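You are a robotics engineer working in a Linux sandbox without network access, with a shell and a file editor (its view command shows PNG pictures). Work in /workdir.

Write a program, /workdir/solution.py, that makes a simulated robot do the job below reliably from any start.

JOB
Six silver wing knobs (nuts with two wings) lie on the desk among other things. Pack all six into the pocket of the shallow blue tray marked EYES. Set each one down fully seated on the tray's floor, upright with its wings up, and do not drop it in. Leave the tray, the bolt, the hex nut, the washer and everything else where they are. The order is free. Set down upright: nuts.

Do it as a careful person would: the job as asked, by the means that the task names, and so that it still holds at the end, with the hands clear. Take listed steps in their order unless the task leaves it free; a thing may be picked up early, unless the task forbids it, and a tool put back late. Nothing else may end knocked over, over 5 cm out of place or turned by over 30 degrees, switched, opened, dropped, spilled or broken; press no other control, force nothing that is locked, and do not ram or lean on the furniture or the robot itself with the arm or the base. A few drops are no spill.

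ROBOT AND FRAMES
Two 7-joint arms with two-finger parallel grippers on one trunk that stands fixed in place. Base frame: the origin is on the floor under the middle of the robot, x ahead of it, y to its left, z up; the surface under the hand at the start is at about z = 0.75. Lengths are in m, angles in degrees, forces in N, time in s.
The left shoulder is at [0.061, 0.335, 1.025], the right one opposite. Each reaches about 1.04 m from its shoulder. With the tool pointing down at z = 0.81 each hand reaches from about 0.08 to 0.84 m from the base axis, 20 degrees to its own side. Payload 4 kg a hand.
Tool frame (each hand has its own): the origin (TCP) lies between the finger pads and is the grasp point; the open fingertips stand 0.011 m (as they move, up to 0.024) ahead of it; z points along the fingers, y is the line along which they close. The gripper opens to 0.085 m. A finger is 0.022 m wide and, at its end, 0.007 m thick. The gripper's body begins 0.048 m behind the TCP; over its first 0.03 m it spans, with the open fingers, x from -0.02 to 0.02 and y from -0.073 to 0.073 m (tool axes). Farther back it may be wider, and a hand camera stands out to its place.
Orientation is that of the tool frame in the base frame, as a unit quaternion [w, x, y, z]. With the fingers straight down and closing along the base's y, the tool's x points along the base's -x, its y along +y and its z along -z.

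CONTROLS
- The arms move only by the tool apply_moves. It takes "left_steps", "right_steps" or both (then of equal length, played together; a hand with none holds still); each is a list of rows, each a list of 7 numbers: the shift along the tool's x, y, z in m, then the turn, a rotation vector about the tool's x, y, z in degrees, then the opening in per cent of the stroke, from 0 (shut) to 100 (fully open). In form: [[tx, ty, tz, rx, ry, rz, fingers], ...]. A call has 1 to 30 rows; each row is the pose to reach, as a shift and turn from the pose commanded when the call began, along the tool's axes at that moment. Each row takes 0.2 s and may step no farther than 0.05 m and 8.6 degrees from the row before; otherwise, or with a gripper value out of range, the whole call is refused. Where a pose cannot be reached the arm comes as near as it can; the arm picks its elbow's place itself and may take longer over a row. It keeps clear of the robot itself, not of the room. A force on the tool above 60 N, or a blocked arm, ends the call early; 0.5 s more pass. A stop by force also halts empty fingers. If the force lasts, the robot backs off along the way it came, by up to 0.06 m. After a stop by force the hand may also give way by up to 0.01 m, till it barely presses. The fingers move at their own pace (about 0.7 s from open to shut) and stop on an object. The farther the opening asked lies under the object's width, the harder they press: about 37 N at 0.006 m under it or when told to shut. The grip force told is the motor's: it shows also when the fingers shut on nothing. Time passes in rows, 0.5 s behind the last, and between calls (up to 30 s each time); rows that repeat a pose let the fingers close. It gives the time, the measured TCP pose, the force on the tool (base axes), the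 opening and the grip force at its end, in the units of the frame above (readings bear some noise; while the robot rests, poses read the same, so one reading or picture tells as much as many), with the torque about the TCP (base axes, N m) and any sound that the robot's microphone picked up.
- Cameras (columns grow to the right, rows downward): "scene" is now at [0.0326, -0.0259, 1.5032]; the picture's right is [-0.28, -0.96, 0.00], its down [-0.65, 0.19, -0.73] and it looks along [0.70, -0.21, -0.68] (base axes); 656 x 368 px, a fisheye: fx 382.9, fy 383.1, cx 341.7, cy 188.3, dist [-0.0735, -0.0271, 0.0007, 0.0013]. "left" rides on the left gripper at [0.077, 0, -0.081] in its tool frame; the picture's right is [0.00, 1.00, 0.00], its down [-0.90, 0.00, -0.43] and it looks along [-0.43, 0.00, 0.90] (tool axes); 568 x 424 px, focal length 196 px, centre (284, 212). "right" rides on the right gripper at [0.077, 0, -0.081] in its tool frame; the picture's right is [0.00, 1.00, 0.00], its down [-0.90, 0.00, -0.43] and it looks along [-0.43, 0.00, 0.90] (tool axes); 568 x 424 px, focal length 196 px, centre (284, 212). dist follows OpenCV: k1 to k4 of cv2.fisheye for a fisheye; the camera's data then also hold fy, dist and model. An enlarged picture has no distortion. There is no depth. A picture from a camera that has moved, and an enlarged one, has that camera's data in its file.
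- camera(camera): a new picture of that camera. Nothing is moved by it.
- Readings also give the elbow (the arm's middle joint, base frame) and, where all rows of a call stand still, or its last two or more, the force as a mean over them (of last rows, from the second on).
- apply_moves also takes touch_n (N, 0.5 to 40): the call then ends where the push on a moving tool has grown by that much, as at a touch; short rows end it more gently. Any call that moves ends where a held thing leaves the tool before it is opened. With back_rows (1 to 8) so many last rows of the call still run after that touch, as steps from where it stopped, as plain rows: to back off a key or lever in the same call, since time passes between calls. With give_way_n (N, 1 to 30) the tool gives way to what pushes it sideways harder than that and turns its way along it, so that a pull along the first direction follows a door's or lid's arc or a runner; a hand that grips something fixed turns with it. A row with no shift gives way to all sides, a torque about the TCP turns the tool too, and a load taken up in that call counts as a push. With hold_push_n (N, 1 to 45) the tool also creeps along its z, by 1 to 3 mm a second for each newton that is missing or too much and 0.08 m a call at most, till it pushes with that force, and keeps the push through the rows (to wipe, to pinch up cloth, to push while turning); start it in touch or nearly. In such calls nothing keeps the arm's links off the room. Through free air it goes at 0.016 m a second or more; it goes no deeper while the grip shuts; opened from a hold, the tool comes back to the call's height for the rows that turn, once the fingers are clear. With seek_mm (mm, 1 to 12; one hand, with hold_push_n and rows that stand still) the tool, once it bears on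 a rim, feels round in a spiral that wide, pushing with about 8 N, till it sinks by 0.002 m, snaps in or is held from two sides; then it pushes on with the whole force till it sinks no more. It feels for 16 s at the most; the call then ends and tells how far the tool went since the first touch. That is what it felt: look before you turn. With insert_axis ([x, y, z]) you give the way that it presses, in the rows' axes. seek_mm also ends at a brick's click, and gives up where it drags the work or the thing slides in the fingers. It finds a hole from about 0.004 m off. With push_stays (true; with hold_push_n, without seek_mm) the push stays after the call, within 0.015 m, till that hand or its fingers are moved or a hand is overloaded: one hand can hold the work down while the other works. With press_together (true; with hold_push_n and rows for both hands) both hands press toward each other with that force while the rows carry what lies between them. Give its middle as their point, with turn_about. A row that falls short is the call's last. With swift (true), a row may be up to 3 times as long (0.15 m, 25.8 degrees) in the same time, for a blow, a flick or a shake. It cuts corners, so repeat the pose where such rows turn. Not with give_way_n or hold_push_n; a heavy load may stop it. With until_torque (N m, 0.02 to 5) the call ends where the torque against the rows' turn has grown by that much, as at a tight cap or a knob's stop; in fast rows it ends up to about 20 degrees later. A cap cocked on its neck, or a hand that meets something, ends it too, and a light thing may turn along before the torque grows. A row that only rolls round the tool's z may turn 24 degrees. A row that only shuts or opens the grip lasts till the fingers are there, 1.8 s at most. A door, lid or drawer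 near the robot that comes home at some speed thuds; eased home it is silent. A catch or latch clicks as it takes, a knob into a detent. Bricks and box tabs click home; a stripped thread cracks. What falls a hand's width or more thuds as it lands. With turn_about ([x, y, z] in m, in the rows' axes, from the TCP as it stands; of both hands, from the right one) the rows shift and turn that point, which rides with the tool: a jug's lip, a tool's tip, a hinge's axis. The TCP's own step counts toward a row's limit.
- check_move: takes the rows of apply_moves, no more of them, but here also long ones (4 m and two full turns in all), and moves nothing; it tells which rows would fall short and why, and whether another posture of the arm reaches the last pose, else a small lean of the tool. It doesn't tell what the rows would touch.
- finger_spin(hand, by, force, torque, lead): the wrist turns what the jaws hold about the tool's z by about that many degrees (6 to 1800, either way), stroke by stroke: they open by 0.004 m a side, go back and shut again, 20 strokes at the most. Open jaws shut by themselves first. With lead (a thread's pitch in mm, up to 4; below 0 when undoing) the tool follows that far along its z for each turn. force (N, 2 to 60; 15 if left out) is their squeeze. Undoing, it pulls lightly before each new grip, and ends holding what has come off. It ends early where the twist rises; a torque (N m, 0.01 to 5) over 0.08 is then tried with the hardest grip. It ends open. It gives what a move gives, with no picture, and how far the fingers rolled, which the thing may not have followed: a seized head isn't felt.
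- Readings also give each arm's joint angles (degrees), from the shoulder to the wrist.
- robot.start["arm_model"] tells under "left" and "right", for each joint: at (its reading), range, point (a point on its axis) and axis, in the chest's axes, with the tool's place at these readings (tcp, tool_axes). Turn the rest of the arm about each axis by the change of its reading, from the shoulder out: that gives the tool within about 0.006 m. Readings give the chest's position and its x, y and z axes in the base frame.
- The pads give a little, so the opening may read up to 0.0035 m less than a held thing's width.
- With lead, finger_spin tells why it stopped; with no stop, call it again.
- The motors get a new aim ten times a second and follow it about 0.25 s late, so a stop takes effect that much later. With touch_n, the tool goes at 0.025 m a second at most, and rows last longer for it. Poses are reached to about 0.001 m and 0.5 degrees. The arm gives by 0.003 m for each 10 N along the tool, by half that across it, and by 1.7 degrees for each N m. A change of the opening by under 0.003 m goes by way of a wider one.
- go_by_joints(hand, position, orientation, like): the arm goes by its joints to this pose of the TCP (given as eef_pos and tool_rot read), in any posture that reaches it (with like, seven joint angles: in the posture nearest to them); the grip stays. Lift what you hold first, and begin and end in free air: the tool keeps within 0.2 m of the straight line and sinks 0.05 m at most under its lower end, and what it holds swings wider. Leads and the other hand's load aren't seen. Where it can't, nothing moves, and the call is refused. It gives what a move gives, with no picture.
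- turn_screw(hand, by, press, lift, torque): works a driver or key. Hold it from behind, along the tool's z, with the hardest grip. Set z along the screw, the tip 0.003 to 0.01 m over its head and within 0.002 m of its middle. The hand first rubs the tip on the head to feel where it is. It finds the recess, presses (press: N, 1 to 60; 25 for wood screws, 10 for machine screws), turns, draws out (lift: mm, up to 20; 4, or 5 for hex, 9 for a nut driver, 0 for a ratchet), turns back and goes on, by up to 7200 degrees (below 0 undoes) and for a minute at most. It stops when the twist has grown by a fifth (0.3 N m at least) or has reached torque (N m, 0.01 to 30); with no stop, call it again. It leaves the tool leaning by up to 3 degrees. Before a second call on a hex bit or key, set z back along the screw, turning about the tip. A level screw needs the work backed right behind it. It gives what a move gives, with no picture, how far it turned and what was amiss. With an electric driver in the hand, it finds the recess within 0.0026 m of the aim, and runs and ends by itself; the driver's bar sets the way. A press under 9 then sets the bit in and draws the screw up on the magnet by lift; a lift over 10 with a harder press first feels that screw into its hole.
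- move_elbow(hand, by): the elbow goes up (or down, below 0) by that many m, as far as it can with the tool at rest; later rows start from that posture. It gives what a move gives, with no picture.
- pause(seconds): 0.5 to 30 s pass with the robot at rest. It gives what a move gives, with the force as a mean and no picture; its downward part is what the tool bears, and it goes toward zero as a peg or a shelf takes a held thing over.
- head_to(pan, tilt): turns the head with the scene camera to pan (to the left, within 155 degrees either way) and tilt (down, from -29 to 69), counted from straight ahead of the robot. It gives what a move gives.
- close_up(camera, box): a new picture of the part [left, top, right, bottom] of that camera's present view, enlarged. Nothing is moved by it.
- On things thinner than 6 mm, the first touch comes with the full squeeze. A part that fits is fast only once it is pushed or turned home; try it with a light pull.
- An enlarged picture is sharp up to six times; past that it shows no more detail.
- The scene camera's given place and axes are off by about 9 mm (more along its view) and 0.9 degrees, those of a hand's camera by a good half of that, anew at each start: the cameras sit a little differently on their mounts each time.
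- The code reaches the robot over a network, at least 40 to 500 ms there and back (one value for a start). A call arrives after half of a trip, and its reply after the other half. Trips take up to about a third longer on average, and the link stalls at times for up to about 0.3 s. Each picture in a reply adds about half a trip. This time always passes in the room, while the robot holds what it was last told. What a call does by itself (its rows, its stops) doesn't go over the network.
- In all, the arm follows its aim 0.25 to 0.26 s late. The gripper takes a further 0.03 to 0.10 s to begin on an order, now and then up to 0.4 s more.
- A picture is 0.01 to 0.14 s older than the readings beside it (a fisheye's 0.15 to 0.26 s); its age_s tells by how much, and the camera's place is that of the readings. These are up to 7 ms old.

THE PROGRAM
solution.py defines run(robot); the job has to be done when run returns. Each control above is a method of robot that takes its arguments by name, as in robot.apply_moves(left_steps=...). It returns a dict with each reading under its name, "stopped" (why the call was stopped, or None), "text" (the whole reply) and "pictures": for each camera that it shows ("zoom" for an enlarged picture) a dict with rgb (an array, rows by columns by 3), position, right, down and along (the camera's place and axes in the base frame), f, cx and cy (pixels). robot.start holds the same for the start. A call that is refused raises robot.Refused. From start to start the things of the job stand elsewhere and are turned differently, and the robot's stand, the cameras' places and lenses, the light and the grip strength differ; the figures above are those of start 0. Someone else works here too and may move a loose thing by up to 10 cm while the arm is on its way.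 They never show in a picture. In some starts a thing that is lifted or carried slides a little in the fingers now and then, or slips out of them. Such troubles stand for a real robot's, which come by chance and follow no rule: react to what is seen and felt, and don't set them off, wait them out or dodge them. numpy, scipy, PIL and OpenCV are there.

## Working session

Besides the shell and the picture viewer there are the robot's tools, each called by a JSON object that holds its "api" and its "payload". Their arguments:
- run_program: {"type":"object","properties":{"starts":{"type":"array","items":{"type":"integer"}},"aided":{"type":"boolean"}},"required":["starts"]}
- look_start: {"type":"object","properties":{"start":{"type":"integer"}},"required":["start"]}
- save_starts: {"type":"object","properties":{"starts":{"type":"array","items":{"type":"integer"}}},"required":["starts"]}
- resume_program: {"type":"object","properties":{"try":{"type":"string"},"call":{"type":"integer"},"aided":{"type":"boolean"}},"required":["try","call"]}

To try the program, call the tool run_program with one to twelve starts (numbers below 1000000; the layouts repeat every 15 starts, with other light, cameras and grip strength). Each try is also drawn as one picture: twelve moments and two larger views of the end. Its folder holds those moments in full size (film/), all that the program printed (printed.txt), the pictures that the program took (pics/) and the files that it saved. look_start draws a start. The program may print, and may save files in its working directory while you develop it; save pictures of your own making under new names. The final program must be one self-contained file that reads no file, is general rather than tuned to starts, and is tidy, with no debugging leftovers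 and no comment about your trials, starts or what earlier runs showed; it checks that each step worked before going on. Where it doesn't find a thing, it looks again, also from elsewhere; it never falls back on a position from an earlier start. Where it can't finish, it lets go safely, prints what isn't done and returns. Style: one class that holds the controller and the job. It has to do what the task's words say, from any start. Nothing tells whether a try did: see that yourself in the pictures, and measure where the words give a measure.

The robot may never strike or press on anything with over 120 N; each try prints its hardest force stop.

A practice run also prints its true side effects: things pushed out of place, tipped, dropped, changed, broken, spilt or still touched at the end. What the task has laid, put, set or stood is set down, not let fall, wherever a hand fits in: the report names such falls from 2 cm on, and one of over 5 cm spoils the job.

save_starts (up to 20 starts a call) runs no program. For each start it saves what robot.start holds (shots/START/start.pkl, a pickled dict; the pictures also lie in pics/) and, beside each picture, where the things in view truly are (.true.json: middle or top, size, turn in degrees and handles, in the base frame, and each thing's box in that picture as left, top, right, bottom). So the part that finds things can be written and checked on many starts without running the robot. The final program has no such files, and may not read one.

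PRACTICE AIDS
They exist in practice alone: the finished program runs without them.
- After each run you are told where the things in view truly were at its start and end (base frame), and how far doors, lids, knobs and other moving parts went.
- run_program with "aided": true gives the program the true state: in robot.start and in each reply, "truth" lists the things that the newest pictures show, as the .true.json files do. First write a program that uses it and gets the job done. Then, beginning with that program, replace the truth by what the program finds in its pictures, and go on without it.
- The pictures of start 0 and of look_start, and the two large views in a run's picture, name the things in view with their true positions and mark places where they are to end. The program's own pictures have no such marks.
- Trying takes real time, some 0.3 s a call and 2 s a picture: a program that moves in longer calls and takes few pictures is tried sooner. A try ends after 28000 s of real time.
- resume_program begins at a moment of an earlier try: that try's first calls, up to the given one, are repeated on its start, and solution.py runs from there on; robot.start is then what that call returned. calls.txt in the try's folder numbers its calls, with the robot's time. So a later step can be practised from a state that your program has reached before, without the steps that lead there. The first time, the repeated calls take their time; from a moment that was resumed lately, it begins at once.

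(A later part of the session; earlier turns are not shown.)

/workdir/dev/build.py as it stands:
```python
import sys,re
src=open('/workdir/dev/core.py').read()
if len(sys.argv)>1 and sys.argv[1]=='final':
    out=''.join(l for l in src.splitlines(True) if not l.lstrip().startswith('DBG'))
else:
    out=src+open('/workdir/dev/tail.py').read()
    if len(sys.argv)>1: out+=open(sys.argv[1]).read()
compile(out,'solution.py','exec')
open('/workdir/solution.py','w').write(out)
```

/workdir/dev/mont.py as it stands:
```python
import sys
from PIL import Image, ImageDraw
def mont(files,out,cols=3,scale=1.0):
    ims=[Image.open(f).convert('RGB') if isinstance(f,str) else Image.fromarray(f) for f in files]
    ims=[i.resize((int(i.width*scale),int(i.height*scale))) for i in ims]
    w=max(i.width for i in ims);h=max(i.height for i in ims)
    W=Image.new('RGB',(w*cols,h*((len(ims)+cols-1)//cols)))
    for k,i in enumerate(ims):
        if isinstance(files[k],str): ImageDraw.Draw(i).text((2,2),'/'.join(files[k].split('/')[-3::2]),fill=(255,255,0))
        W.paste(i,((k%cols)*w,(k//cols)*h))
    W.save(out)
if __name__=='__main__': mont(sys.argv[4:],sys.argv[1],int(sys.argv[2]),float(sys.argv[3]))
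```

```bash
cd /workdir/dev; sed -n 720,1182p core.py
```

```text
        poses = np.zeros((len(spots), 5))
        poses[:, 3:] = (grip["skew"], grip["tilt"] + grip["swing"])
        shape = hand_shape(grip["width"] + NARROW_GAP, grip["load"])
        poses[:, 2] = floor - (grip["load"] @ tool_axes(poses[0])[2]).min()
        poses[:, 3] += spots[:, 2]
        poses[:, :2] = spots[:, :2] - (tool_axes(poses) @ grip["centre"])[:, :2]
        cost = self.costs(hand, poses, shape, 0.008, CARRY_HEIGHT) + spots[:, 3]
        change = np.abs(poses - grip["pose"])
        cost += 0.0003 * change[:, 3] + 0.3 * ((apart(poses, grip["pose"]) > 0.008) | (change[:, 3] > 6))
        return cost.min(), poses[cost.argmin()]

    def tray_spots(self, anywhere=False):
        """The free slots of the tray, or all of its free floor, as spots for best_place()."""
        spin = turn("z", self.tray[2])[:2, :2].T
        slots = np.array(SLOTS) @ spin + self.tray[:2]
        slots = slots[self.space_at(slots) > HUB_FOOT + 0.004]
        if not anywhere:
            return np.array([(*slot, self.tray[2] + 90 + skew, (skew / 50) ** 2) for slot in slots
                             for skew in (0, 12, -12, 24, -24)]).reshape(-1, 4)
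        points = np.mgrid[-0.052:0.053:0.004, -0.032:0.033:0.004].reshape(2, -1).T @ spin + self.tray[:2]
        points = points[self.space_at(points) > HUB_FOOT + 0.005]
        off_slot = np.min([apart(points, slot) for slot in slots] + [np.full(len(points), 0.03)], 0)
        return np.array([(*points[k], self.tray[2] + yaw, 20 * off_slot[k]) for k in np.argsort(off_slot)[:60]
                         for yaw in range(0, 180, 22)]).reshape(-1, 4)

    def desk_spots(self, near):
        """Roomy spots on the desk that both hands reach, as spots for best_place()."""
        points = np.mgrid[0.38:0.7:0.02, -0.2:0.21:0.02].reshape(2, -1).T
        points = points[(room(self.desk)[cells(points)] > 0.03) & ~self.in_tray(points, 0.03)]
        cost = 20 * np.maximum(0.05 - self.space_at(points), 0) + 10 * np.maximum(0.14 - self.space_at(points, 0.08), 0)
        cost += 0.3 * apart(points, near) + apart(points, (0.5, 0)) ** 2
        return np.array([(*points[k], yaw, cost[k]) for k in np.argsort(cost)[:24:2] for yaw in range(0, 180, 30)])

    def in_tray(self, points, margin=0.0):
        if self.tray is None:
            return False
        across = (points[..., :2] - self.tray[:2]) @ turn("z", self.tray[2])[:2, :2]
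        return np.all(np.abs(across) < TRAY_HALF + margin, -1)

    def nuts_in_tray(self):
        return [nut for nut in self.nuts if self.in_tray(nut["centre"])]

    def tries(self, nut):
        return sum(apart(nut["centre"], point) < 0.025 for point in self.troubles)

    def best_pick(self, hand, grip, doubt):
        """The cost of taking a nut with a grip, the hand, and the grip with its best pose."""
        cost = self.costs(hand, grip["poses"], hand_shape(grip["opening"]), 0.012, 0.06) + grip["cost"]
        change = np.abs(grip["poses"][:, 3:] - self.pose(hand)[3:])
        cost += 0.0003 * change[:, 0] + 0.1 * (change.max(1) > 20) + 0.15 * (hand != self.working)
        cost += doubt * self.random.random(len(cost))
        return cost.min(), hand, dict(grip, pose=grip["poses"][cost.argmin()])

    def best_transfer(self, nut, picks):
        """Of some picks, the one with the best place for the nut: its cost, hand, grip, pose and floor.

        A slot of the tray comes first, then a handier spot on the desk, and last any other room in the tray.
        A nut that lies, or a packed one that is in the way, can only go to the desk.
        """
        destinations = [(1.2 + nut["moves"], self.desk_spots(nut["centre"]), DESK_Z)]
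        if nut["rest"] == "upright" and not self.is_packed(nut):
            destinations += [(toll, self.tray_spots(toll > 0), DESK_Z + TRAY_FLOOR) for toll in (0, 2.1)]
        best = (HOPELESS, None, None, None, None)
        for toll, spots, floor in sorted(destinations, key=lambda d: d[0]):
            for cost, hand, grip in sorted(picks, key=lambda pick: pick[0])[:24]:
                if len(spots) and toll + cost + 0.3 < best[0]:
                    more, pose = self.best_place(hand, grip, spots, floor)
                    if toll + cost + more < best[0]:
                        best = (toll + cost + more, hand, grip, pose, floor)
                        DBG_best = "toll %.1f pick %.2f place %.2f" % (toll, cost, more)
        DBG("  plan", np.round(nut["centre"], 4), round(nut["yaw"]), nut["rest"], *((best[1], best[2]["hold"], np.round(best[2]["pose"], 3), "skew", best[2]["skew"], "open", round(best[2]["opening"], 3), "->", np.round(best[3], 3), DBG_best) if best[1] else ["NONE"]))
        return best

    def plan(self, nut):
        """The cost, hand and grip for moving a nut; awkward grips are weighed only if the plain ones won't do."""
        self.target = nut
        for awkward in (0.3, np.inf):
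            picks = [self.best_pick(hand, grip, 0.3 * self.tries(nut))
                     for grip in grips(nut) if grip["cost"] < awkward for hand in SIDES]
            best = self.best_transfer(nut, picks)
            if best[0] < 1:
                break
        return best[:3]

    def plan_pick(self, nut):
        cost, hand, grip = self.plan(nut)
        if cost == HOPELESS:
            raise RuntimeError("no grip and place suit a nut")
        return hand, grip

    def plan_place(self, hand, nut):
        """The pose at which to set the held nut down, and the pose above it from which to do so."""
        best = self.best_transfer(nut, [(0, hand, self.grip)])
        if best[0] == HOPELESS:
            raise RuntimeError("there is no place for the nut in hand")
        pose, floor = best[3:]
        return pose, raised(pose, CARRY_HEIGHT + DESK_Z - floor)

    # ----------------------------------------------------------------------------------------------- looking

    def carve(self, pic, bare):
        """Lowers the height map to the rays along which a picture shows the bare desk.

        The desk's mirror image in a glossy wall looks like shaded desk, so that counts only if two views agree.
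        """
        bare = cv2.erode(bare, np.ones((3, 3), np.uint8))
        light = gradients(pic["rgb"], 0.8)[0].mean(2)
        self.top = np.minimum(self.top, ceiling(pic, bare & (light > np.percentile(light, 90) - 0.3)))
        heights = ceiling(pic, bare)
        for place, earlier in self.views[-8:]:
            if apart(place, pic["position"]) > 0.05:
                self.top = np.minimum(self.top, np.maximum(heights, earlier))
        self.views = self.views[-8:] + [(pic["position"], heights)]

    def look_with_head(self):
        """Finds the desk and a first height map, with a margin for the doubt about the head camera's place."""
        self.readings = self.robot.head_to(pan=0, tilt=52)
        pic = self.robot.close_up(camera="scene", box=DESK_BOX)["pictures"]["zoom"]
        doubt = cv2.getStructuringElement(cv2.MORPH_ELLIPSE, (1 + 2 * round(0.022 * pic["f"]),) * 2)
        bare = bare_desk(pic)
        but_for_small_things = cv2.erode(cv2.morphologyEx(bare, cv2.MORPH_CLOSE, doubt, iterations=2), doubt)
        self.top = np.minimum(ceiling(pic, cv2.erode(bare, doubt)),
                              np.maximum(ceiling(pic, bare & but_for_small_things), 0.04))
        labels = ndimage.label(from_above(pic, bare, 0))[0]
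        self.desk = room(hull_of((labels == np.bincount(labels[labels > 0]).argmax()) & (self.top == 0))) > 0.004

    def calibrate(self, hand):
        """Finds where the hand's camera really sits, by looking at its own fingers against the bare desk."""
        self.set_fingers(hand, STROKE / 2)
        points = np.mgrid[0.36:0.7:0.02, -0.3:0.31:0.02].reshape(2, -1).T
        space = room(self.desk & (self.top < 0.05))[cells(points)] + 0.05 * SIDES[hand] * points[:, 1]
        for k in np.argsort(-space)[:80:10]:
            try:
                self.go_to_see(points[k], 0.26, [hand], angles=(42,), slant=20)
            except RuntimeError:
                continue
            pic = self.robot.close_up(camera=hand, box=FINGER_BOX)["pictures"]["zoom"]
            offset, score = fit_mount(pic, self.readings[hand + "_grip_width"])
            DBG("calibrate", hand, np.round(offset * (1000, 1000, 1000, 1), 1), round(score, 2))
            if score > 0.7:
                self.mounts[hand] = offset
                return
        raise RuntimeError(f"the {hand} camera does not see its fingers")

    def look(self, hand):
        """Takes a picture with a hand and updates the tray and the map; returns it and where small things lie."""
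        pic = self.robot.camera(camera=hand)["pictures"][hand]
        pic = shifted(pic, self.mounts[hand])
        bare, blue = bare_desk(pic), blueness(pic["rgb"]) > 0.15
        self.carve(pic, bare)
        self.update_tray(pic, blue)
        plain = from_above(pic, bare | blue, 0.006)
        peaks = glints(pic) & (ndimage.uniform_filter(plain * 1.0, 41) > 0.2) & (room(~self.desk) < 0.06)
        labels = ndimage.label(~plain)[0]
        for label in np.unique(labels[peaks & (self.top == 0)]):
            if 0 < (labels == label).sum() * CELL ** 2 < 0.002:
                self.top[labels == label] = np.maximum(self.top[labels == label], 0.012)
        open_desk = room(from_above(pic, bare, 0.006))
        self.nuts = [nut for nut in self.nuts if open_desk[cells(nut["centre"])] < 0.004]
        self.field = None
        DBG("      spots", [np.round(CORNER + CELL * k, 3).tolist() for k in np.argwhere(peaks)])
        return pic, CORNER + CELL * np.argwhere(peaks)

    def update_tray(self, pic, blue):
        """Takes the tray's place from a picture if that shows it better or elsewhere; nuts in it go along."""
        patches = room(from_above(pic, blue, TRAY_HEIGHT / 2) & self.desk) > 0.008
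        count, _, sizes, middles = cv2.connectedComponentsWithStats(patches.astype(np.uint8))
        if count < 2:
            return
        middle = CORNER + CELL * middles[1 + sizes[1:, 4].argmax(), ::-1]
        starts = [(*middle, yaw) for yaw in range(0, 180, 45)] + ([] if self.tray is None else [self.tray])
        tray, score = fit_tray(pic, starts)
        DBG("      tray", np.round(tray, 4), round(score, 2))
        if score < 0.45:
            return
        if self.tray is not None:
            turned = (tray[2] - self.tray[2] + 90) % 180 - 90
            if score < self.tray_score and apart(tray, self.tray) < 0.007 and abs(turned) < 4.5:
                return
            tray[2] = self.tray[2] + turned
            for nut in self.nuts:
                if self.in_tray(nut["centre"]):
                    nut["centre"][:2] = tray[:2] + turn("z", turned)[:2, :2] @ (nut["centre"][:2] - self.tray[:2])
                    nut["yaw"] += turned
        self.tray, self.tray_score = tray, min(score, 0.85)

    def examine(self, hand, pic, spot, reach=0.012):
        """Looks closely at a spot that a picture shows; returns the wing nut there, if there is one.

        A faint match will do for a nut that has shown clearly in the very same place.
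        """
        floor = DESK_Z + TRAY_FLOOR * self.in_tray(spot)
        point = np.array([spot[0], spot[1], floor + 0.008])
        uv, size = project(pic, point), np.array(pic["rgb"].shape[1::-1])
        half = np.array([4 / 3, 1]) * 0.04 * pic["f"] / max((point - pic["position"]) @ pic["along"], 0.08)
        if np.any(uv < half / 2) or np.any(uv > size - half / 2):
            return None
        box = np.r_[np.maximum(uv - half, 0), np.minimum(uv + half, size)].astype(int).tolist()
        close = shifted(self.robot.close_up(camera=hand, box=box)["pictures"]["zoom"], self.mounts[hand])
        nut = fit_nut(close, spot, floor, reach)
        known = min(self.nuts, key=lambda other: apart(other["centre"], nut["centre"]), default=None)
        gap = apart(known["centre"], nut["centre"]) if known else np.inf
        if gap < 0.005 and known["rest"] == nut["rest"]:
            nut["lead"] += min(known["lead"], 0.1)
        if nut["lead"] < 0:
            return None
        if gap > 0.013:
            known = dict(moves=0)
            self.nuts.append(known)
        known.update(nut)
        self.field = None
        return known

    def forget(self, nut):
        self.nuts = [other for other in self.nuts if other is not nut]
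        self.field = None

    def confirm(self, hand, nut):
        """Checks that a nut is still where it was seen, and measures it anew."""
        pic, _ = self.look(hand)
        if self.examine(hand, pic, nut["centre"]) is not nut:
            self.forget(nut)
            raise RuntimeError("a nut is no longer where it was seen")

    def look_past_load(self, hand):
        """Looks down past the held nut for nuts that have left their places in the tray or come near its own."""
        before = len(self.nuts_in_tray())
        pic, spots = self.look(hand)
        empty = room(from_above(pic, blueness(pic["rgb"]) > 0.15, TRAY_FLOOR + HUB_HEIGHT)) > 0.005
        for nut in self.nuts_in_tray():
            over_the_rim = on_plane(pic, project(pic, nut["centre"]), DESK_Z + TRAY_HEIGHT)
            if empty[cells(nut["centre"])] and self.in_tray(over_the_rim, -0.008):
                self.forget(nut)
        load = self.load_centre(hand)
        hidden = on_plane(pic, project(pic, load), DESK_Z + NUT_MIDDLE)
        for spot in spots[(apart(spots, load) < 0.07) & (apart(spots, hidden) > 0.02)]:
            if all(apart(spot, nut["centre"]) > 0.008 for nut in self.nuts):
                self.examine(hand, pic, spot, 0.01)
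        if len(self.nuts_in_tray()) < before:
            raise RuntimeError("a nut has left its place in the tray")

    def scan(self, hand, near):
        """Takes a picture and examines the small things in it, from a point outward, while nuts are missing."""
        pic, spots = self.look(hand)
        for spot in sorted(spots, key=lambda spot: apart(spot, near)):
            new = all(apart(spot, nut["centre"]) > 0.02 for nut in self.nuts)
            if len(self.nuts) < NUT_COUNT and new and apart(spot, near) < 0.3:
                self.examine(hand, pic, spot)

    def visit(self, point, distance, hands=SIDES, slant=0):
        """Scans the desk round a point, if a hand can get a view of it."""
        try:
            self.scan(self.go_to_see(point, distance, hands, slant=slant), point)
        except RuntimeError as trouble:
            print("Skipping a view, as", trouble)

    def survey_points(self, hand):
        """Points from whose views a hand sees its half of the desk."""
        points = CORNER + CELL * np.argwhere(self.desk)
        front = points[:, 0].min()
        edges = np.percentile(points[points[:, 0] < front + 0.15, 1], (0, 100))
        middle, half = edges.mean(), SIDES[hand] * np.ptp(edges) / 2
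        return [(front + 0.08, middle + 0.6 * half), (front + 0.22, middle + 0.3 * half)]

    def survey(self):
        for hand in SIDES:
            self.take_turn(hand)
            self.calibrate(hand)
            self.scan(hand, self.pose(hand))
            for point in self.survey_points(hand):
                self.visit(point, 0.32, [hand])

    def search(self, last_seen, thoroughly):
        """Looks for missing nuts or the tray: where one was last seen, then all over the desk from other sides."""
        points = [last_seen] * 2 + [point for hand in SIDES for point in self.survey_points(hand)]
        if thoroughly:
            grid = np.mgrid[0.2:1:0.12, -0.65:0.5:0.12].reshape(2, -1).T + 0.12 * self.random.random(2)
            grid = grid[(self.desk & (self.top < 0.03))[cells(grid)]]
            points += list(grid[grid[:, 0] < grid[:, 0].min() + 0.4])
        for k, point in enumerate(points):
            if point is not None and (len(self.nuts) < NUT_COUNT or self.tray is None):
                self.visit(point, 0.26, slant=0 if k == 1 else 24)

    # --------------------------------------------------------------------------------------------------- job

    def holding(self, hand):
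        return abs(self.readings[hand + "_grip_width"] - self.grip["reading"]) < 0.0012 + 0.15 * self.grip["reading"]

    def load_centre(self, hand):
        return self.pose(hand)[:3] + self.axes(hand) @ self.grip["centre"]

    def pick(self, nut):
        """Looks at a nut from just above, takes hold of it and lifts it; returns the hand."""
        hand, grip = self.plan_pick(nut)
        for _ in range(3):
            self.take_turn(hand)
            self.openings[hand] = grip["opening"]
            self.travel(hand, raised(grip["pose"], 0.06))
            self.confirm(hand, nut)
            before = hand
            hand, grip = self.plan_pick(nut)
            change = raised(grip["pose"], 0.06) - self.pose(before)
            if hand == before and np.linalg.norm(change[:3]) < 0.02 and np.linalg.norm(change[3:]) < 25:
                break
        self.take_turn(hand)
        self.openings[hand] = grip["opening"]
        self.travel(hand, raised(grip["pose"], 0.04))
        short, _ = self.lower(hand, grip["pose"])
        if short > 0.003:
            raise RuntimeError("the fingers met something before they were round the nut")
        self.grip = dict(grip, source=self.pose(hand))
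        self.set_fingers(hand, 0)
        if not self.holding(hand):
            raise RuntimeError("the fingers did not close on the nut as they should")
        self.top[round_nut(nut)] = 0
        self.forget(nut)
        self.move(hand, raised(self.pose(hand), CARRY_HEIGHT + DESK_Z - nut["floor"]), step=0.012)
        return hand

    def hover_over_place(self, hand, nut):
        """Carries the held nut to a place that is still free when seen from just above; returns its pose there."""
        pose, above = self.plan_place(hand, nut)
        for _ in range(4):
            self.travel(hand, above)
            self.grip["pose"] = pose
            self.look_past_load(hand)
            pose, above = self.plan_place(hand, nut)
            if apart(pose, self.grip["pose"]) < 0.008 and abs(pose[3] - self.grip["pose"][3]) < 15:
                break
        self.travel(hand, above)
        return pose

    def let_go(self, hand):
        self.set_fingers(hand, max(self.readings[hand + "_grip_width"] + 0.002, self.grip["width"]) + NARROW_GAP)
        self.grip = None

    def place(self, hand, nut):
        """Sets the held nut down by touch, and lets go only if that comes at the floor; returns where it stands."""
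        pose = self.hover_over_place(hand, nut)
        above = self.pose(hand)
        short, touched = self.lower(hand, raised(pose, -OVERSHOOT))
        DBG("  set down", round(short - OVERSHOOT, 4), touched)
        if not touched or short > 2 * OVERSHOOT or not self.holding(hand):
            self.move(hand, above, step=0.012)
            raise RuntimeError("the nut did not come down on the floor")
        spot = self.load_centre(hand)
        self.let_go(hand)
        self.move(hand, raised(self.pose(hand), 0.06), step=0.012)
        return spot

    def transfer(self, nut):
        """Moves one nut and checks, from above, how it stands."""
        hand = self.pick(nut)
        skew = self.grip["skew"]
        spot = self.place(hand, nut)
        nut.update(centre=spot, yaw=self.pose(hand)[3] - skew, moves=nut["moves"] + 1)
        self.nuts.append(nut)
        self.target = None
        self.confirm(self.go_to_see(spot, 0.22), nut)

    def make_room(self, nut):
        """Sets the neighbours of a loose nut in the tray out on the desk, nearest first, until it is easy to take."""
        for _ in range(NUT_COUNT - 1):
            if self.plan(nut)[0] < CRAMPED:
                return
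            neighbours = sorted(self.nuts_in_tray(), key=lambda other: apart(other["centre"], nut["centre"]))[1:]
            movable = next((other for other in neighbours if self.plan(other)[0] < HOPELESS), None)
            if movable is None:
                return
            self.transfer(movable)

    def recover(self):
        """After a failed step: puts back what is held, if anything is, and lifts the hand clear."""
        hand = self.working
        if self.grip:
            if self.readings[hand + "_grip_width"] > 0.002 and self.pose(hand)[2] > self.grip["source"][2] + 0.01:
                for _ in range(4):
                    try:
                        self.travel(hand, raised(self.grip["source"], CARRY_HEIGHT))
                        break
                    except RuntimeError as trouble:
                        print("On the way back,", trouble)
                self.lower(hand, raised(self.pose(hand), self.grip["source"][2] - self.pose(hand)[2] - OVERSHOOT))
            self.let_go(hand)
        pose = self.pose(hand)
        self.play(hand, np.linspace(pose, raised(pose, max(DESK_Z + 0.09 - pose[2], 0)), 7))

    def is_packed(self, nut):
        """Whether a nut stands in the tray. One that fell in is set down anew, unless no grip reaches it."""
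        return self.in_tray(nut["centre"]) and nut["rest"] == "upright" and (nut["moves"] or self.tries(nut) > 1)

    def unpacked(self):
        return NUT_COUNT - sum(bool(self.is_packed(nut)) for nut in self.nuts)

    def next_nut(self):
        """Of the nuts still to do: first those that lie loose in the tray, then those nearest the working hand."""
        todo = [nut for nut in self.nuts if not self.is_packed(nut) and self.tries(nut) < 6]
        side = SIDES[self.working]
        return min(todo, default=None,
                   key=lambda nut: (not self.in_tray(nut["centre"]), self.tries(nut) // 2, -side * nut["centre"][1]))

    def inspect(self):
        """Looks into the tray, measures every nut in it anew, and examines whatever else shows on its floor."""
        hand = self.go_to_see(self.tray, 0.22, angles=(0, 12))
        pic, _ = self.look(hand)
        for nut in self.nuts_in_tray():
            if self.examine(hand, pic, nut["centre"], 0.006) is not nut:
                self.forget(nut)
        inside = CORNER + CELL * np.argwhere(footprint(tray_rim(self.tray)))
        red = from_above(pic, pic["rgb"][..., 0].astype(np.float32), TRAY_FLOOR + NUT_MIDDLE)[cells(inside)]
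        silver = inside[red > 1.7 * np.median(red)]
        for _ in range(NUT_COUNT - len(self.nuts)):
            silver = silver[self.space_at(silver) > 0.005]
            DBG("      silver", len(silver))
            if len(silver) > 5:
                densest = silver[(apart(silver[:, None], silver) < 0.015).sum(1).argmax()]
                self.examine(hand, pic, silver[apart(silver, densest) < 0.02].mean(0))
                silver = silver[apart(silver, densest) > 0.01]

    def pack(self):
        last_seen, in_doubt = None, False
        for _ in range(40):
            if in_doubt or not self.unpacked():
                self.inspect()
            self.search(last_seen, thoroughly=self.tray is None or self.next_nut() is None)
            nut = self.next_nut()
            if nut is None or self.tray is None:
                return
            last_seen, in_doubt = self.tray, False
            try:
                if self.in_tray(nut["centre"]):
                    self.make_room(nut)
                self.transfer(nut)
            except (RuntimeError, self.robot.Refused) as trouble:
                DBG("TROUBLE", trouble)
                print("Looking again, as", trouble)
                self.troubles.append(nut["centre"].copy())
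                in_doubt = self.in_tray(nut["centre"]) or self.in_tray(self.pose(self.working), 0.05)
                was_held = bool(self.grip)
                self.recover()
                last_seen = self.pose(self.working) if was_held else nut["centre"]
                self.forget(nut)
            self.target = None

    def run(self):
        try:
            self.clear_the_view()
            self.look_with_head()
            self.survey()
            self.pack()
            self.take_turn(None)
        except (RuntimeError, self.robot.Refused) as trouble:
            print("Stopping, as", trouble)
            if self.working:
                self.recover()
        if self.unpacked():
            print(f"Not done: {self.unpacked()} of the six wing nuts do not stand upright in the tray.")
        else:
            print("All six wing nuts stand upright in the tray.")


def run(robot):
    NutPacker(robot).run()
```

```bash
cd /workdir/dev; cat tail.py; cat swap.py; cat ed.py
```

```text
# ---- dev harness
import time as _time, pickle as _pickle, traceback as _tb
np.set_printoptions(suppress=True, linewidth=200)
_LOG = open("dbg.txt", "w")
def DBG(*a):
    print(*a, file=_LOG, flush=True)
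_STATES = []
def DBG_STATE(job, nut):
    import copy, zlib
    _STATES.append(zlib.compress(_pickle.dumps(({k: v for k, v in vars(job).items() if k not in ("robot", "field", "readings", "views")}, {k: v for k, v in job.readings.items() if k not in ("pictures", "truth")}, nut, job.robot.n))))
class _Proxy:
    def __init__(s, r):
        s.r = r; s.start = r.start; s.Refused = r.Refused; s.n = 0; s.pics = []; s.truth = {}; s.last = r.start; s.known = []; s.poses = []
    def __getattr__(s, name):
        f = getattr(s.r, name)
        def call(**kw):
            s.n += 1
            rep = f(**kw)
            h = "left" if "left_steps" in kw or kw.get("hand") == "left" else "right"
            if "time_s" in rep and name not in ("camera", "close_up"):
                s.last = rep
                DBG("#%d %s %s t=%.1f rows=%s p=%s w=%.4f F=%s j=%s %s" % (s.n, name, h, rep["time_s"], len(kw.get(h + "_steps", [])), rep[h + "_eef_pos"], rep[h + "_grip_width"], rep[h + "_contact_force"], np.round(rep[h + "_joint angles"]).astype(int), ("e=%s " % np.round(rep[h + "_elbow"], 2)) + (rep["stopped"] or "")))
                s.poses.append((s.n, h, rep[h + "_eef_pos"], rep[h + "_tool_rot"], rep[h + "_elbow"], rep[h + "_grip_width"], rep[h + "_joint angles"]))
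                extra = [l for l in rep["text"].splitlines() if "sound" in l.lower() or "heard" in l.lower()]
                if extra: DBG("   SOUND", extra)
            else:
                DBG("#%d %s %s" % (s.n, name, kw))
                for pic in rep.get("pictures", {}).values():
                    s.pics.append((s.n, name, kw, {k: v for k, v in pic.items() if k != "rgb"}, cv2.imencode(".png", pic["rgb"])[1], {k: v for k, v in s.last.items() if k not in ("pictures", "text", "truth", "arm_model")}, rep.get("truth")))
            now = [(t["name"][:8], *np.round(t["centre"], 4).tolist(), round(t.get("yaw", 0)), round(t.get("tilt", 0))) for t in rep.get("truth") or [] if t["name"] in ("wing nut", "eye tray")]
            new = [t for t in now if t not in s.known]
            if new: DBG("        TRUTH", *new)
            s.known += new
            return rep
        return call
def run(robot):
    p = _Proxy(robot); job = NutPacker(p); t0 = _time.time()
    try:
        job.run()
    except Exception:
        DBG(_tb.format_exc()); print(_tb.format_exc()[-600:])
    finally:
        DBG("real %.0f cpu %.0f" % (_time.time() - t0, _time.process_time()))
        _pickle.dump(dict(poses=p.poses, states=_STATES, pics=p.pics, top=job.top, desk=job.desk, nuts=job.nuts, tray=job.tray, mounts=job.mounts), open("log.pkl", "wb"))

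# ---- dev only: secretly move a packed nut inside the tray, or let one fall into it, to practise the recovery
_transfer = NutPacker.transfer
def _meddling(self, nut):
    _transfer(self, nut)
    if not hasattr(self, "rng"):
        self.rng = np.random.default_rng(int(1e6 * abs(self.robot.start["pictures"]["scene"]["position"][1]) + self.robot.start["pictures"]["scene"]["rgb"].sum()) % 99991)
        self.when = self.rng.integers(3, 6)
    if NUT_COUNT - self.unpacked() == self.when:
        self.when = -1
        packed = self.nuts_in_tray(); nut = packed[self.rng.integers(len(packed))]
        ghost = dict(nut, centre=nut["centre"].copy()); nut["moves"] = 0
        hand = self.pick(nut)
        self.nuts.append(ghost); self.field = None
        spots = self.tray_spots(True); spots[:, 3] = 3 * self.rng.random(len(spots))
        cost, pose = self.best_place(hand, self.grip, spots, DESK_Z + TRAY_FLOOR)
        self.travel(hand, raised(pose, CARRY_HEIGHT - TRAY_FLOOR))
        self.lower(hand, raised(pose, -OVERSHOOT)); print("MEDDLE", np.round(ghost["centre"], 3), np.round(self.load_centre(hand), 3)); DBG("MEDDLE")
        self.let_go(hand); self.move(hand, raised(self.pose(hand), 0.06), step=0.012); self.target = None
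NutPacker.transfer = _meddling
class Ed:
    def __init__(s,path='/workdir/dev/core.py'): s.p=path; s.s=open(path).read()
    def rep(s,a,b,n=1):
        assert s.s.count(a)==n,(a,s.s.count(a))
        s.s=s.s.replace(a,b)
    def between(s,a,b,new):
        assert s.s.count(a)==1,(a,s.s.count(a))
        i=s.s.index(a); j=s.s.index(b,i+1)
        s.s=s.s[:i]+new+s.s[j:]
    def save(s): open(s.p,'w').write(s.s)
```

```bash
cd /workdir/dev; python build.py final; awk 'length>120{print FILENAME": "FNR": "length}' ../solution.py; python -m pyflakes ../solution.py 2>&1 | head; python build.py
```

```text
python3.13: No module named pyflakes
```

{"api": "run_program", "payload": {"starts": [118,125,115,133]}}

```text
start 118: the program ran to its end; ended at 386 s after 174 calls; force stops 0; side effects: none; picture: runs/027_start118/film.png
truly, at the start (base frame, m): wing nut middle [0.604, 0.234, 0.76], turned 70.0 degrees; eye tray middle [0.695, 0.015, 0.766], turned 89.0 degrees; wing nut middle [0.522, 0.175, 0.76], turned -117.0 degrees; wing nut middle [0.482, 0.013, 0.76], turned -118.0 degrees; wing nut middle [0.45, -0.256, 0.76], turned -149.0 degrees; wing nut middle [0.55, -0.341, 0.76], turned 103.0 degrees; wing nut middle [0.583, -0.098, 0.76], turned -103.0 degrees; vision computer power button middle [0.613, -0.398, 0.977], slid to -0.0 (shut 0.0, open 0.002); bolt middle [0.58, 0.15, 0.759], turned -90.0 degrees; nut middle [0.54, 0.025, 0.754], turned -90.0 degrees; washer middle [0.61, -0.21, 0.751], turned -90.0 degrees; vision computer middle [0.802, -0.36, 0.934], turned -90.0 degrees; brass screw eye middle [0.8, 0.2, 0.804], turned -90.0 degrees; brass screw eye middle [0.8, 0.14, 0.804], turned -90.0 degrees; pen pot middle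 [0.75, -0.2, 0.799], turned -90.0 degrees; brass screw eye middle [0.8, 0.26, 0.804], turned -90.0 degrees
truly, at the end (base frame, m): wing nut middle [0.673, 0.015, 0.764], turned -2.0 degrees; eye tray middle [0.695, 0.015, 0.766], turned 89.0 degrees; wing nut middle [0.721, 0.05, 0.764], turned 178.0 degrees; wing nut middle [0.718, -0.024, 0.764], turned -1.0 degrees; wing nut middle [0.673, -0.021, 0.764], turned 178.0 degrees; wing nut middle [0.72, 0.013, 0.764], turned -175.0 degrees; wing nut middle [0.676, 0.051, 0.764], turned -2.0 degrees; capture button middle [0.425, 0.68, 0.784], slid to -0.0 (shut 0.0, open 0.002); washer middle [0.61, -0.21, 0.751], turned -90.0 degrees; vision computer middle [0.802, -0.36, 0.934], turned -90.0 degrees; bolt middle [0.58, 0.15, 0.759], turned -90.0 degrees
truly, parts that move: vision computer power button slides from 0 (shut) to 2 (open) mm: -0 at the start, -0 to -0 on the way, -0 at the end; capture button slides from 0 (shut) to 2 (open) mm: -0 at the start, -0 to -0 on the way, -0 at the end
All six wing nuts stand upright in the tray.

start 125: the program ran to its end; ended at 358 s after 184 calls; force stops 0; side effects: none; picture: runs/027_start125/film.png
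truly, at the start (base frame, m): wing nut middle [0.591, 0.084, 0.76], turned 5.0 degrees; eye tray middle [0.545, -0.175, 0.766], turned -172.0 degrees; wing nut middle [0.478, 0.021, 0.76], turned -177.0 degrees; wing nut middle [0.414, -0.01, 0.76], turned 62.0 degrees; wing nut middle [0.607, 0.003, 0.76], turned -29.0 degrees; wing nut middle [0.621, -0.339, 0.76], turned -53.0 degrees; wing nut middle [0.51, -0.291, 0.76], turned 21.0 degrees; bolt middle [0.53, 0.05, 0.759], turned -90.0 degrees; washer middle [0.56, -0.31, 0.751], turned -90.0 degrees; brass screw eye middle [0.75, 0.1, 0.804], turned -90.0 degrees; vision computer middle [0.752, -0.46, 0.934], turned -90.0 degrees; brass screw eye middle [0.75, 0.16, 0.804], turned -90.0 degrees; brass screw eye middle [0.75, 0.04, 0.804], turned -90.0 degrees; nut middle [0.49, -0.075, 0.754], turned -90.0 degrees; pen pot middle [0.7, -0.3, 0.799], turned -90.0 degrees; test block middle [0.75, 0.1, 0.772], turned -90.0 degrees
truly, at the end (base frame, m): wing nut middle [0.542, -0.155, 0.764], turned -70.0 degrees; eye tray middle [0.545, -0.175, 0.766], turned -172.0 degrees; wing nut middle [0.512, -0.202, 0.764], turned 98.0 degrees; wing nut middle [0.585, -0.192, 0.764], turned 97.0 degrees; wing nut middle [0.504, -0.157, 0.764], turned -82.0 degrees; wing nut middle [0.547, -0.195, 0.764], turned -83.0 degrees; wing nut middle [0.579, -0.147, 0.764], turned 98.0 degrees; capture button middle [0.375, 0.58, 0.784], slid to -0.0 (shut 0.0, open 0.002); washer middle [0.56, -0.31, 0.751], turned -90.0 degrees; vision computer middle [0.752, -0.46, 0.934], turned -90.0 degrees; pen pot middle [0.7, -0.3, 0.799], turned -90.0 degrees
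truly, parts that move: capture button slides from 0 (shut) to 2 (open) mm: -0 at the start, -0 to -0 on the way, -0 at the end; vision computer power button slides from 0 (shut) to 2 (open) mm: -0 at the start, -0 to -0 on the way, -0 at the end
All six wing nuts stand upright in the tray.

start 115: the program ran to its end; ended at 488 s after 236 calls; force stops 0; side effects: none; picture: runs/027_start115/film.png
truly, at the start (base frame, m): wing nut middle [0.81, 0.161, 0.76], turned 149.0 degrees; eye tray middle [0.777, 0.012, 0.766], turned 115.0 degrees; wing nut middle [0.626, 0.19, 0.76], turned -31.0 degrees; wing nut middle [0.679, 0.232, 0.76], turned 113.0 degrees; wing nut middle [0.651, -0.04, 0.76], turned 72.0 degrees; wing nut middle [0.642, -0.111, 0.76], turned 108.0 degrees; wing nut middle [0.681, -0.307, 0.76], turned 12.0 degrees; vision computer power button middle [0.713, -0.398, 0.977], slid to -0.0 (shut 0.0, open 0.002); bolt middle [0.68, 0.15, 0.759], turned -90.0 degrees; washer middle [0.71, -0.21, 0.751], turned -90.0 degrees; nut middle [0.64, 0.025, 0.754], turned -90.0 degrees; brass screw eye middle [0.9, 0.26, 0.804], turned -90.0 degrees; brass screw eye middle [0.9, 0.2, 0.804], turned -90.0 degrees; pen pot middle [0.85, -0.2, 0.799], turned -90.0 degrees; brass screw eye middle [0.9, 0.14, 0.804], turned -90.0 degrees; test block middle [0.9, 0.2, 0.772], turned -90.0 degrees
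truly, at the end (base frame, m): wing nut middle [0.796, 0.02, 0.764], turned -154.0 degrees; eye tray middle [0.777, 0.012, 0.766], turned 115.0 degrees; wing nut middle [0.812, -0.014, 0.764], turned -154.0 degrees; wing nut middle [0.772, -0.031, 0.764], turned 25.0 degrees; wing nut middle [0.742, 0.036, 0.764], turned -155.0 degrees; wing nut middle [0.755, 0.002, 0.764], turned 25.0 degrees
truly, parts that move: vision computer power button slides from 0 (shut) to 2 (open) mm: -0 at the start, -0 to -0 on the way, -0 at the end; capture button slides from 0 (shut) to 2 (open) mm: -0 at the start, -0 to -0 on the way, -0 at the end
All six wing nuts stand upright in the tray.

start 133: the program ran to its end; ended at 375 s after 174 calls; force stops 0; side effects: none; picture: runs/027_start133/film.png
truly, at the start (base frame, m): wing nut middle [0.604, 0.234, 0.76], turned 70.0 degrees; eye tray middle [0.695, 0.015, 0.766], turned 89.0 degrees; wing nut middle [0.522, 0.175, 0.76], turned -117.0 degrees; wing nut middle [0.482, 0.013, 0.76], turned -118.0 degrees; wing nut middle [0.45, -0.256, 0.76], turned -149.0 degrees; wing nut middle [0.55, -0.341, 0.76], turned 103.0 degrees; wing nut middle [0.583, -0.098, 0.76], turned -103.0 degrees; bolt middle [0.58, 0.15, 0.759], turned -90.0 degrees; nut middle [0.54, 0.025, 0.754], turned -90.0 degrees; washer middle [0.61, -0.21, 0.751], turned -90.0 degrees; brass screw eye middle [0.8, 0.2, 0.804], turned -90.0 degrees; pen pot middle [0.75, -0.2, 0.799], turned -90.0 degrees; brass screw eye middle [0.8, 0.14, 0.804], turned -90.0 degrees; brass screw eye middle [0.8, 0.26, 0.804], turned -90.0 degrees; vision computer middle [0.802, -0.36, 0.934], turned -90.0 degrees; test block middle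 [0.8, 0.2, 0.772], turned -90.0 degrees
truly, at the end (base frame, m): wing nut middle [0.673, 0.017, 0.764], turned -2.0 degrees; eye tray middle [0.695, 0.015, 0.766], turned 89.0 degrees; wing nut middle [0.717, -0.021, 0.764], turned 178.0 degrees; wing nut middle [0.723, 0.051, 0.764], turned -2.0 degrees; wing nut middle [0.672, -0.022, 0.764], turned 179.0 degrees; wing nut middle [0.718, 0.014, 0.764], turned 166.0 degrees; wing nut middle [0.675, 0.053, 0.764], turned -2.0 degrees; capture button middle [0.425, 0.68, 0.784], slid to -0.0 (shut 0.0, open 0.002); washer middle [0.61, -0.21, 0.751], turned -90.0 degrees; vision computer middle [0.802, -0.36, 0.934], turned -90.0 degrees
truly, parts that move: capture button slides from 0 (shut) to 2 (open) mm: -0 at the start, -0 to -0 on the way, -0 at the end; vision computer power button slides from 0 (shut) to 2 (open) mm: -0 at the start, -0 to -0 on the way, -0 at the end
All six wing nuts stand upright in the tray.
```

```bash
cd /workdir/runs; for d in 027_*; do echo $d; grep -n "UNTWIST\|TROUBLE\|go_by_joints\|SOUND" $d/dbg.txt; cat $d/printed.txt; done; ls 027_start115 027_start115/film
```

```text
027_start115
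All six wing nuts stand upright in the tray.
027_start118
All six wing nuts stand upright in the tray.
027_start125
3:UNTWIST [  0.451  -0.378   1.19  360.     -0.115]
4:#3 go_by_joints right t=25.2 rows=0 p=[0.4498, -0.2204, 1.1896] w=0.0853 F=[0.9, -0.1, -0.8] j=[-13  18 -45  63  13 103 153] e=[ 0.18 -0.37  1.43] 
All six wing nuts stand upright in the tray.
027_start133
All six wing nuts stand upright in the tray.
027_start115:
calls.txt
dbg.txt
film
film.png
log.pkl
pics
printed.txt
solution.py

027_start115/film:
00_0s.png
01_28s.png
02_53s.png
03_76s.png
04_103s.png
05_138s.png
06_170s.png
07_214s.png
08_269s.png
09_335s.png
10_414s.png
11_488s.png
```

View /workdir/runs/027_start115/film.png

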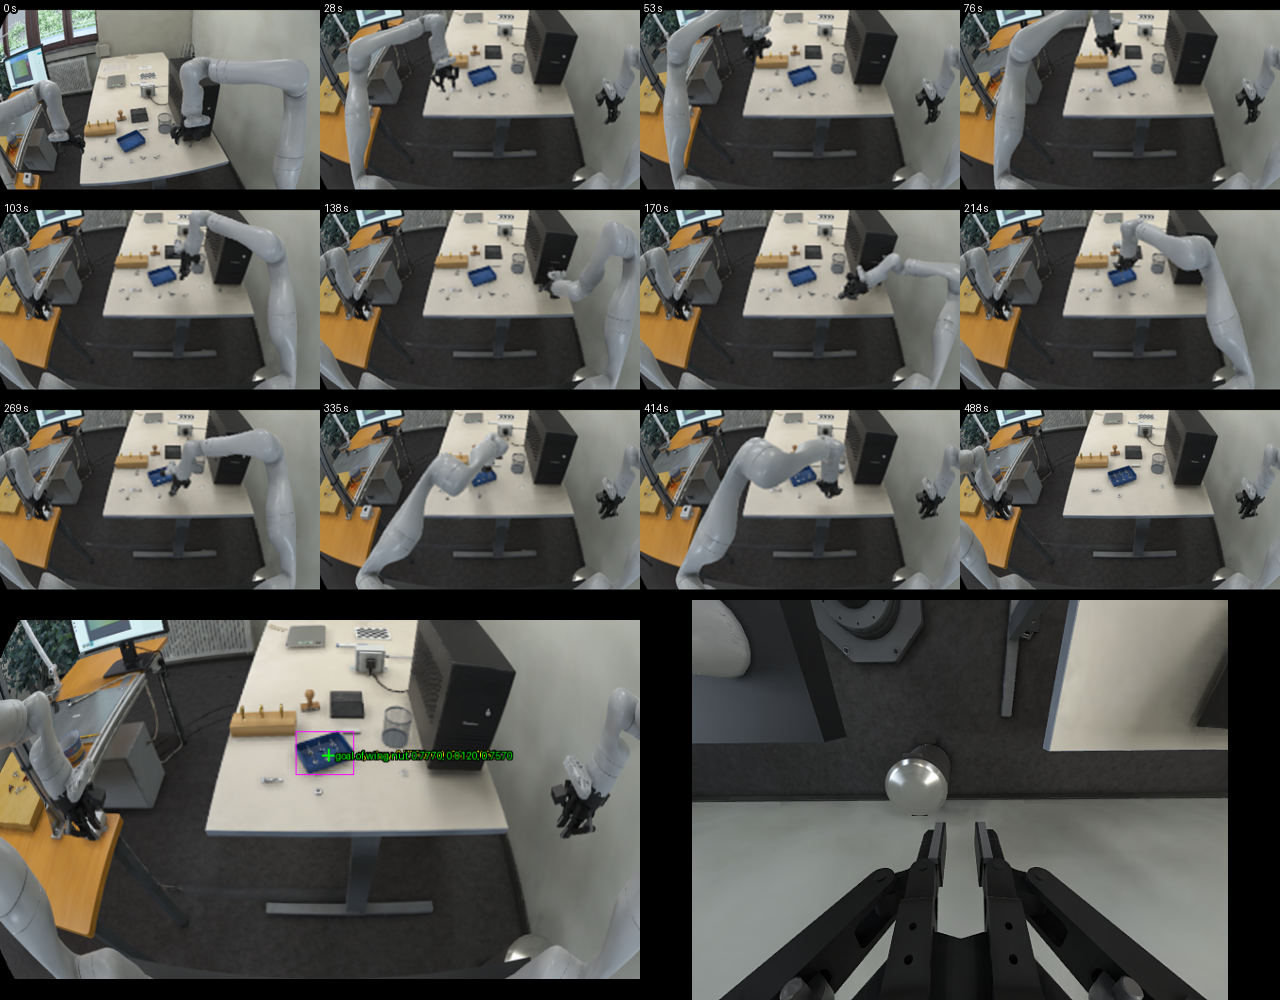

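```bash
cd /workdir/runs/027_start115; tail -32 dbg.txt | cut -c1-220; ls pics | tail -20; cat /workdir/dev/pics.py
```

```text
#221 apply_moves right t=466.9 rows=4 p=[0.8088, -0.0168, 0.7869] w=0.0122 F=[-0.1, 0.7, -0.7] j=[22 68 -2 42  2 45  2] e=[ 0.42 -0.19  1.18] 
#222 apply_moves right t=468.9 rows=5 p=[0.8082, -0.0155, 0.7819] w=0.0122 F=[0.3, -0.4, 1.3] j=[21 69 -3 43  1 44  3] e=[ 0.43 -0.19  1.18] stopped in row 5 (right hand): the force on the tool changed by as much as was 
  set down 0.0001 True
#223 apply_moves right t=470.1 rows=2 p=[0.8083, -0.0149, 0.782] w=0.0205 F=[0.3, 0.3, -0.4] j=[22 69 -2 42  2 45  3] e=[ 0.43 -0.19  1.18] 
#224 apply_moves right t=472.2 rows=7 p=[0.8081, -0.0159, 0.8412] w=0.0205 F=[-0.1, 0.2, 0.2] j=[21 65 -3 40  1 51  3] e=[ 0.42 -0.2   1.2 ] 
   travel right [  0.808  -0.016   0.841 205.577  24.318] [  0.78   -0.032   0.864 210.     24.   ] straight clear [0.035] [0.035 0.068] 0
#225 apply_moves right t=473.8 rows=3 p=[0.7807, -0.0326, 0.8651] w=0.0205 F=[-0.2, 0.0, -0.5] j=[19 58 -5 50  1 48  8] e=[ 0.4  -0.22  1.25] 
#226 camera {'camera': 'right'}
      tray [  0.777    0.0113 115.3403] 0.84
      spots [[0.68, 0.168], [0.684, 0.128], [0.742, 0.038], [0.756, -0.076], [0.758, 0.0], [0.772, -0.03], [0.78, 0.052], [0.788, -0.064], [0.796, 0.02], [0.812, -0.014], [0.824, -0.248], [0.892, -0.236], [0.984, 0.08], 
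#227 close_up {'camera': 'right', 'box': [234, 168, 331, 241]}
      fit [ 0.812 -0.013] upright ('upright', [0.8115, -0.0139], 25, 0.75) None
   travel right [  0.781  -0.033   0.865 209.724  23.765] [  0.726  -0.019   0.874 210.     12.   ] straight clear [0.068] [0.067 0.101] 0
#228 apply_moves right t=477.7 rows=3 p=[0.727, -0.0196, 0.8743] w=0.0205 F=[0.7, 0.5, 0.2] j=[23 60 -4 42  2 67  5] e=[ 0.39 -0.19  1.24] 
#229 camera {'camera': 'right'}
      tray [  0.777    0.0118 -64.6704] 1.0
      spots [[0.646, 0.024], [0.68, 0.168], [0.682, 0.128], [0.712, -0.204], [0.742, 0.036], [0.756, 0.002], [0.772, -0.03], [0.782, 0.052], [0.796, 0.02], [0.812, -0.014], [0.814, -0.186], [0.868, -0.054], [0.894, -0.23
#230 close_up {'camera': 'right', 'box': [230, 149, 328, 223]}
      fit [0.755 0.001] upright ('upright', [0.7552, 0.0015], 25, 0.83) None
#231 close_up {'camera': 'right', 'box': [195, 144, 294, 218]}
      fit [0.741 0.036] upright ('upright', [0.7415, 0.036], 26, 0.87) None
#232 close_up {'camera': 'right', 'box': [263, 150, 361, 224]}
      fit [ 0.772 -0.031] upright ('upright', [0.7724, -0.0312], 26, 0.76) None
#233 close_up {'camera': 'right', 'box': [230, 104, 333, 182]}
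      fit [0.795 0.021] upright ('upright', [0.7951, 0.0205], 25, 0.84) None
#234 close_up {'camera': 'right', 'box': [196, 102, 300, 180]}
      fit [0.78  0.052] upright ('upright', [0.7804, 0.0519], 25, 0.85) None
#235 close_up {'camera': 'right', 'box': [266, 107, 368, 184]}
      fit [ 0.811 -0.012] upright ('upright', [0.8118, -0.0141], 26, 0.83) None
   travel right [  0.727  -0.02    0.874 210.179  12.085] [  0.38  -0.5    0.96 270.     0.  ] straight clear [0.068] [0.102 0.273] 0
#236 apply_moves right t=487.9 rows=19 p=[0.3806, -0.4993, 0.9614] w=0.0205 F=[-0.3, 0.3, 0.2] j=[-43  14 -19 108   5  59 112] e=[ 0.13 -0.4   1.43] 
real 972 cpu 173
259_zoom.json
259_zoom.png
267_right.json
267_right.png
268_zoom.json
268_zoom.png
270_right.json
270_right.png
271_zoom.json
271_zoom.png
272_zoom.json
272_zoom.png
273_zoom.json
273_zoom.png
274_zoom.json
274_zoom.png
275_zoom.json
275_zoom.png
276_zoom.json
276_zoom.png
import pickle,sys,cv2,numpy as np
sys.path.insert(0,'/workdir/dev')
from mont import mont
def load(run):
    L=pickle.load(open(f'/workdir/runs/{run}/log.pkl','rb'))
    L['by']={n:dict(meta,rgb=cv2.imdecode(png,1),kw=kw,last=last,truth=tr,name=name) for n,name,kw,meta,png,last,tr in L['pics']}
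    return L
if __name__=='__main__':
    L=load(sys.argv[1]); cols=int(sys.argv[2]); sc=float(sys.argv[3]); ims=[]
    for a in sys.argv[4:]:
        if a=='map':
            top=L['top']; im=cv2.applyColorMap(np.clip(top/0.15*255,0,255).astype(np.uint8),cv2.COLORMAP_JET)[...,::-1].copy(); im[~L['desk']]//=3
            ims.append(np.ascontiguousarray(im[::-1,::-1]))
        else:
            ns=[n for n in L['by'] if int(a.split('-')[0])<=n<=int(a.split('-')[-1])]
            for n in ns:
                im=L['by'][n]['rgb'].copy(); cv2.putText(im,str(n),(5,25),0,0.9,(255,0,0),2); ims.append(im)
    mont(ims,'/workdir/dev/m.png',cols,sc)
```

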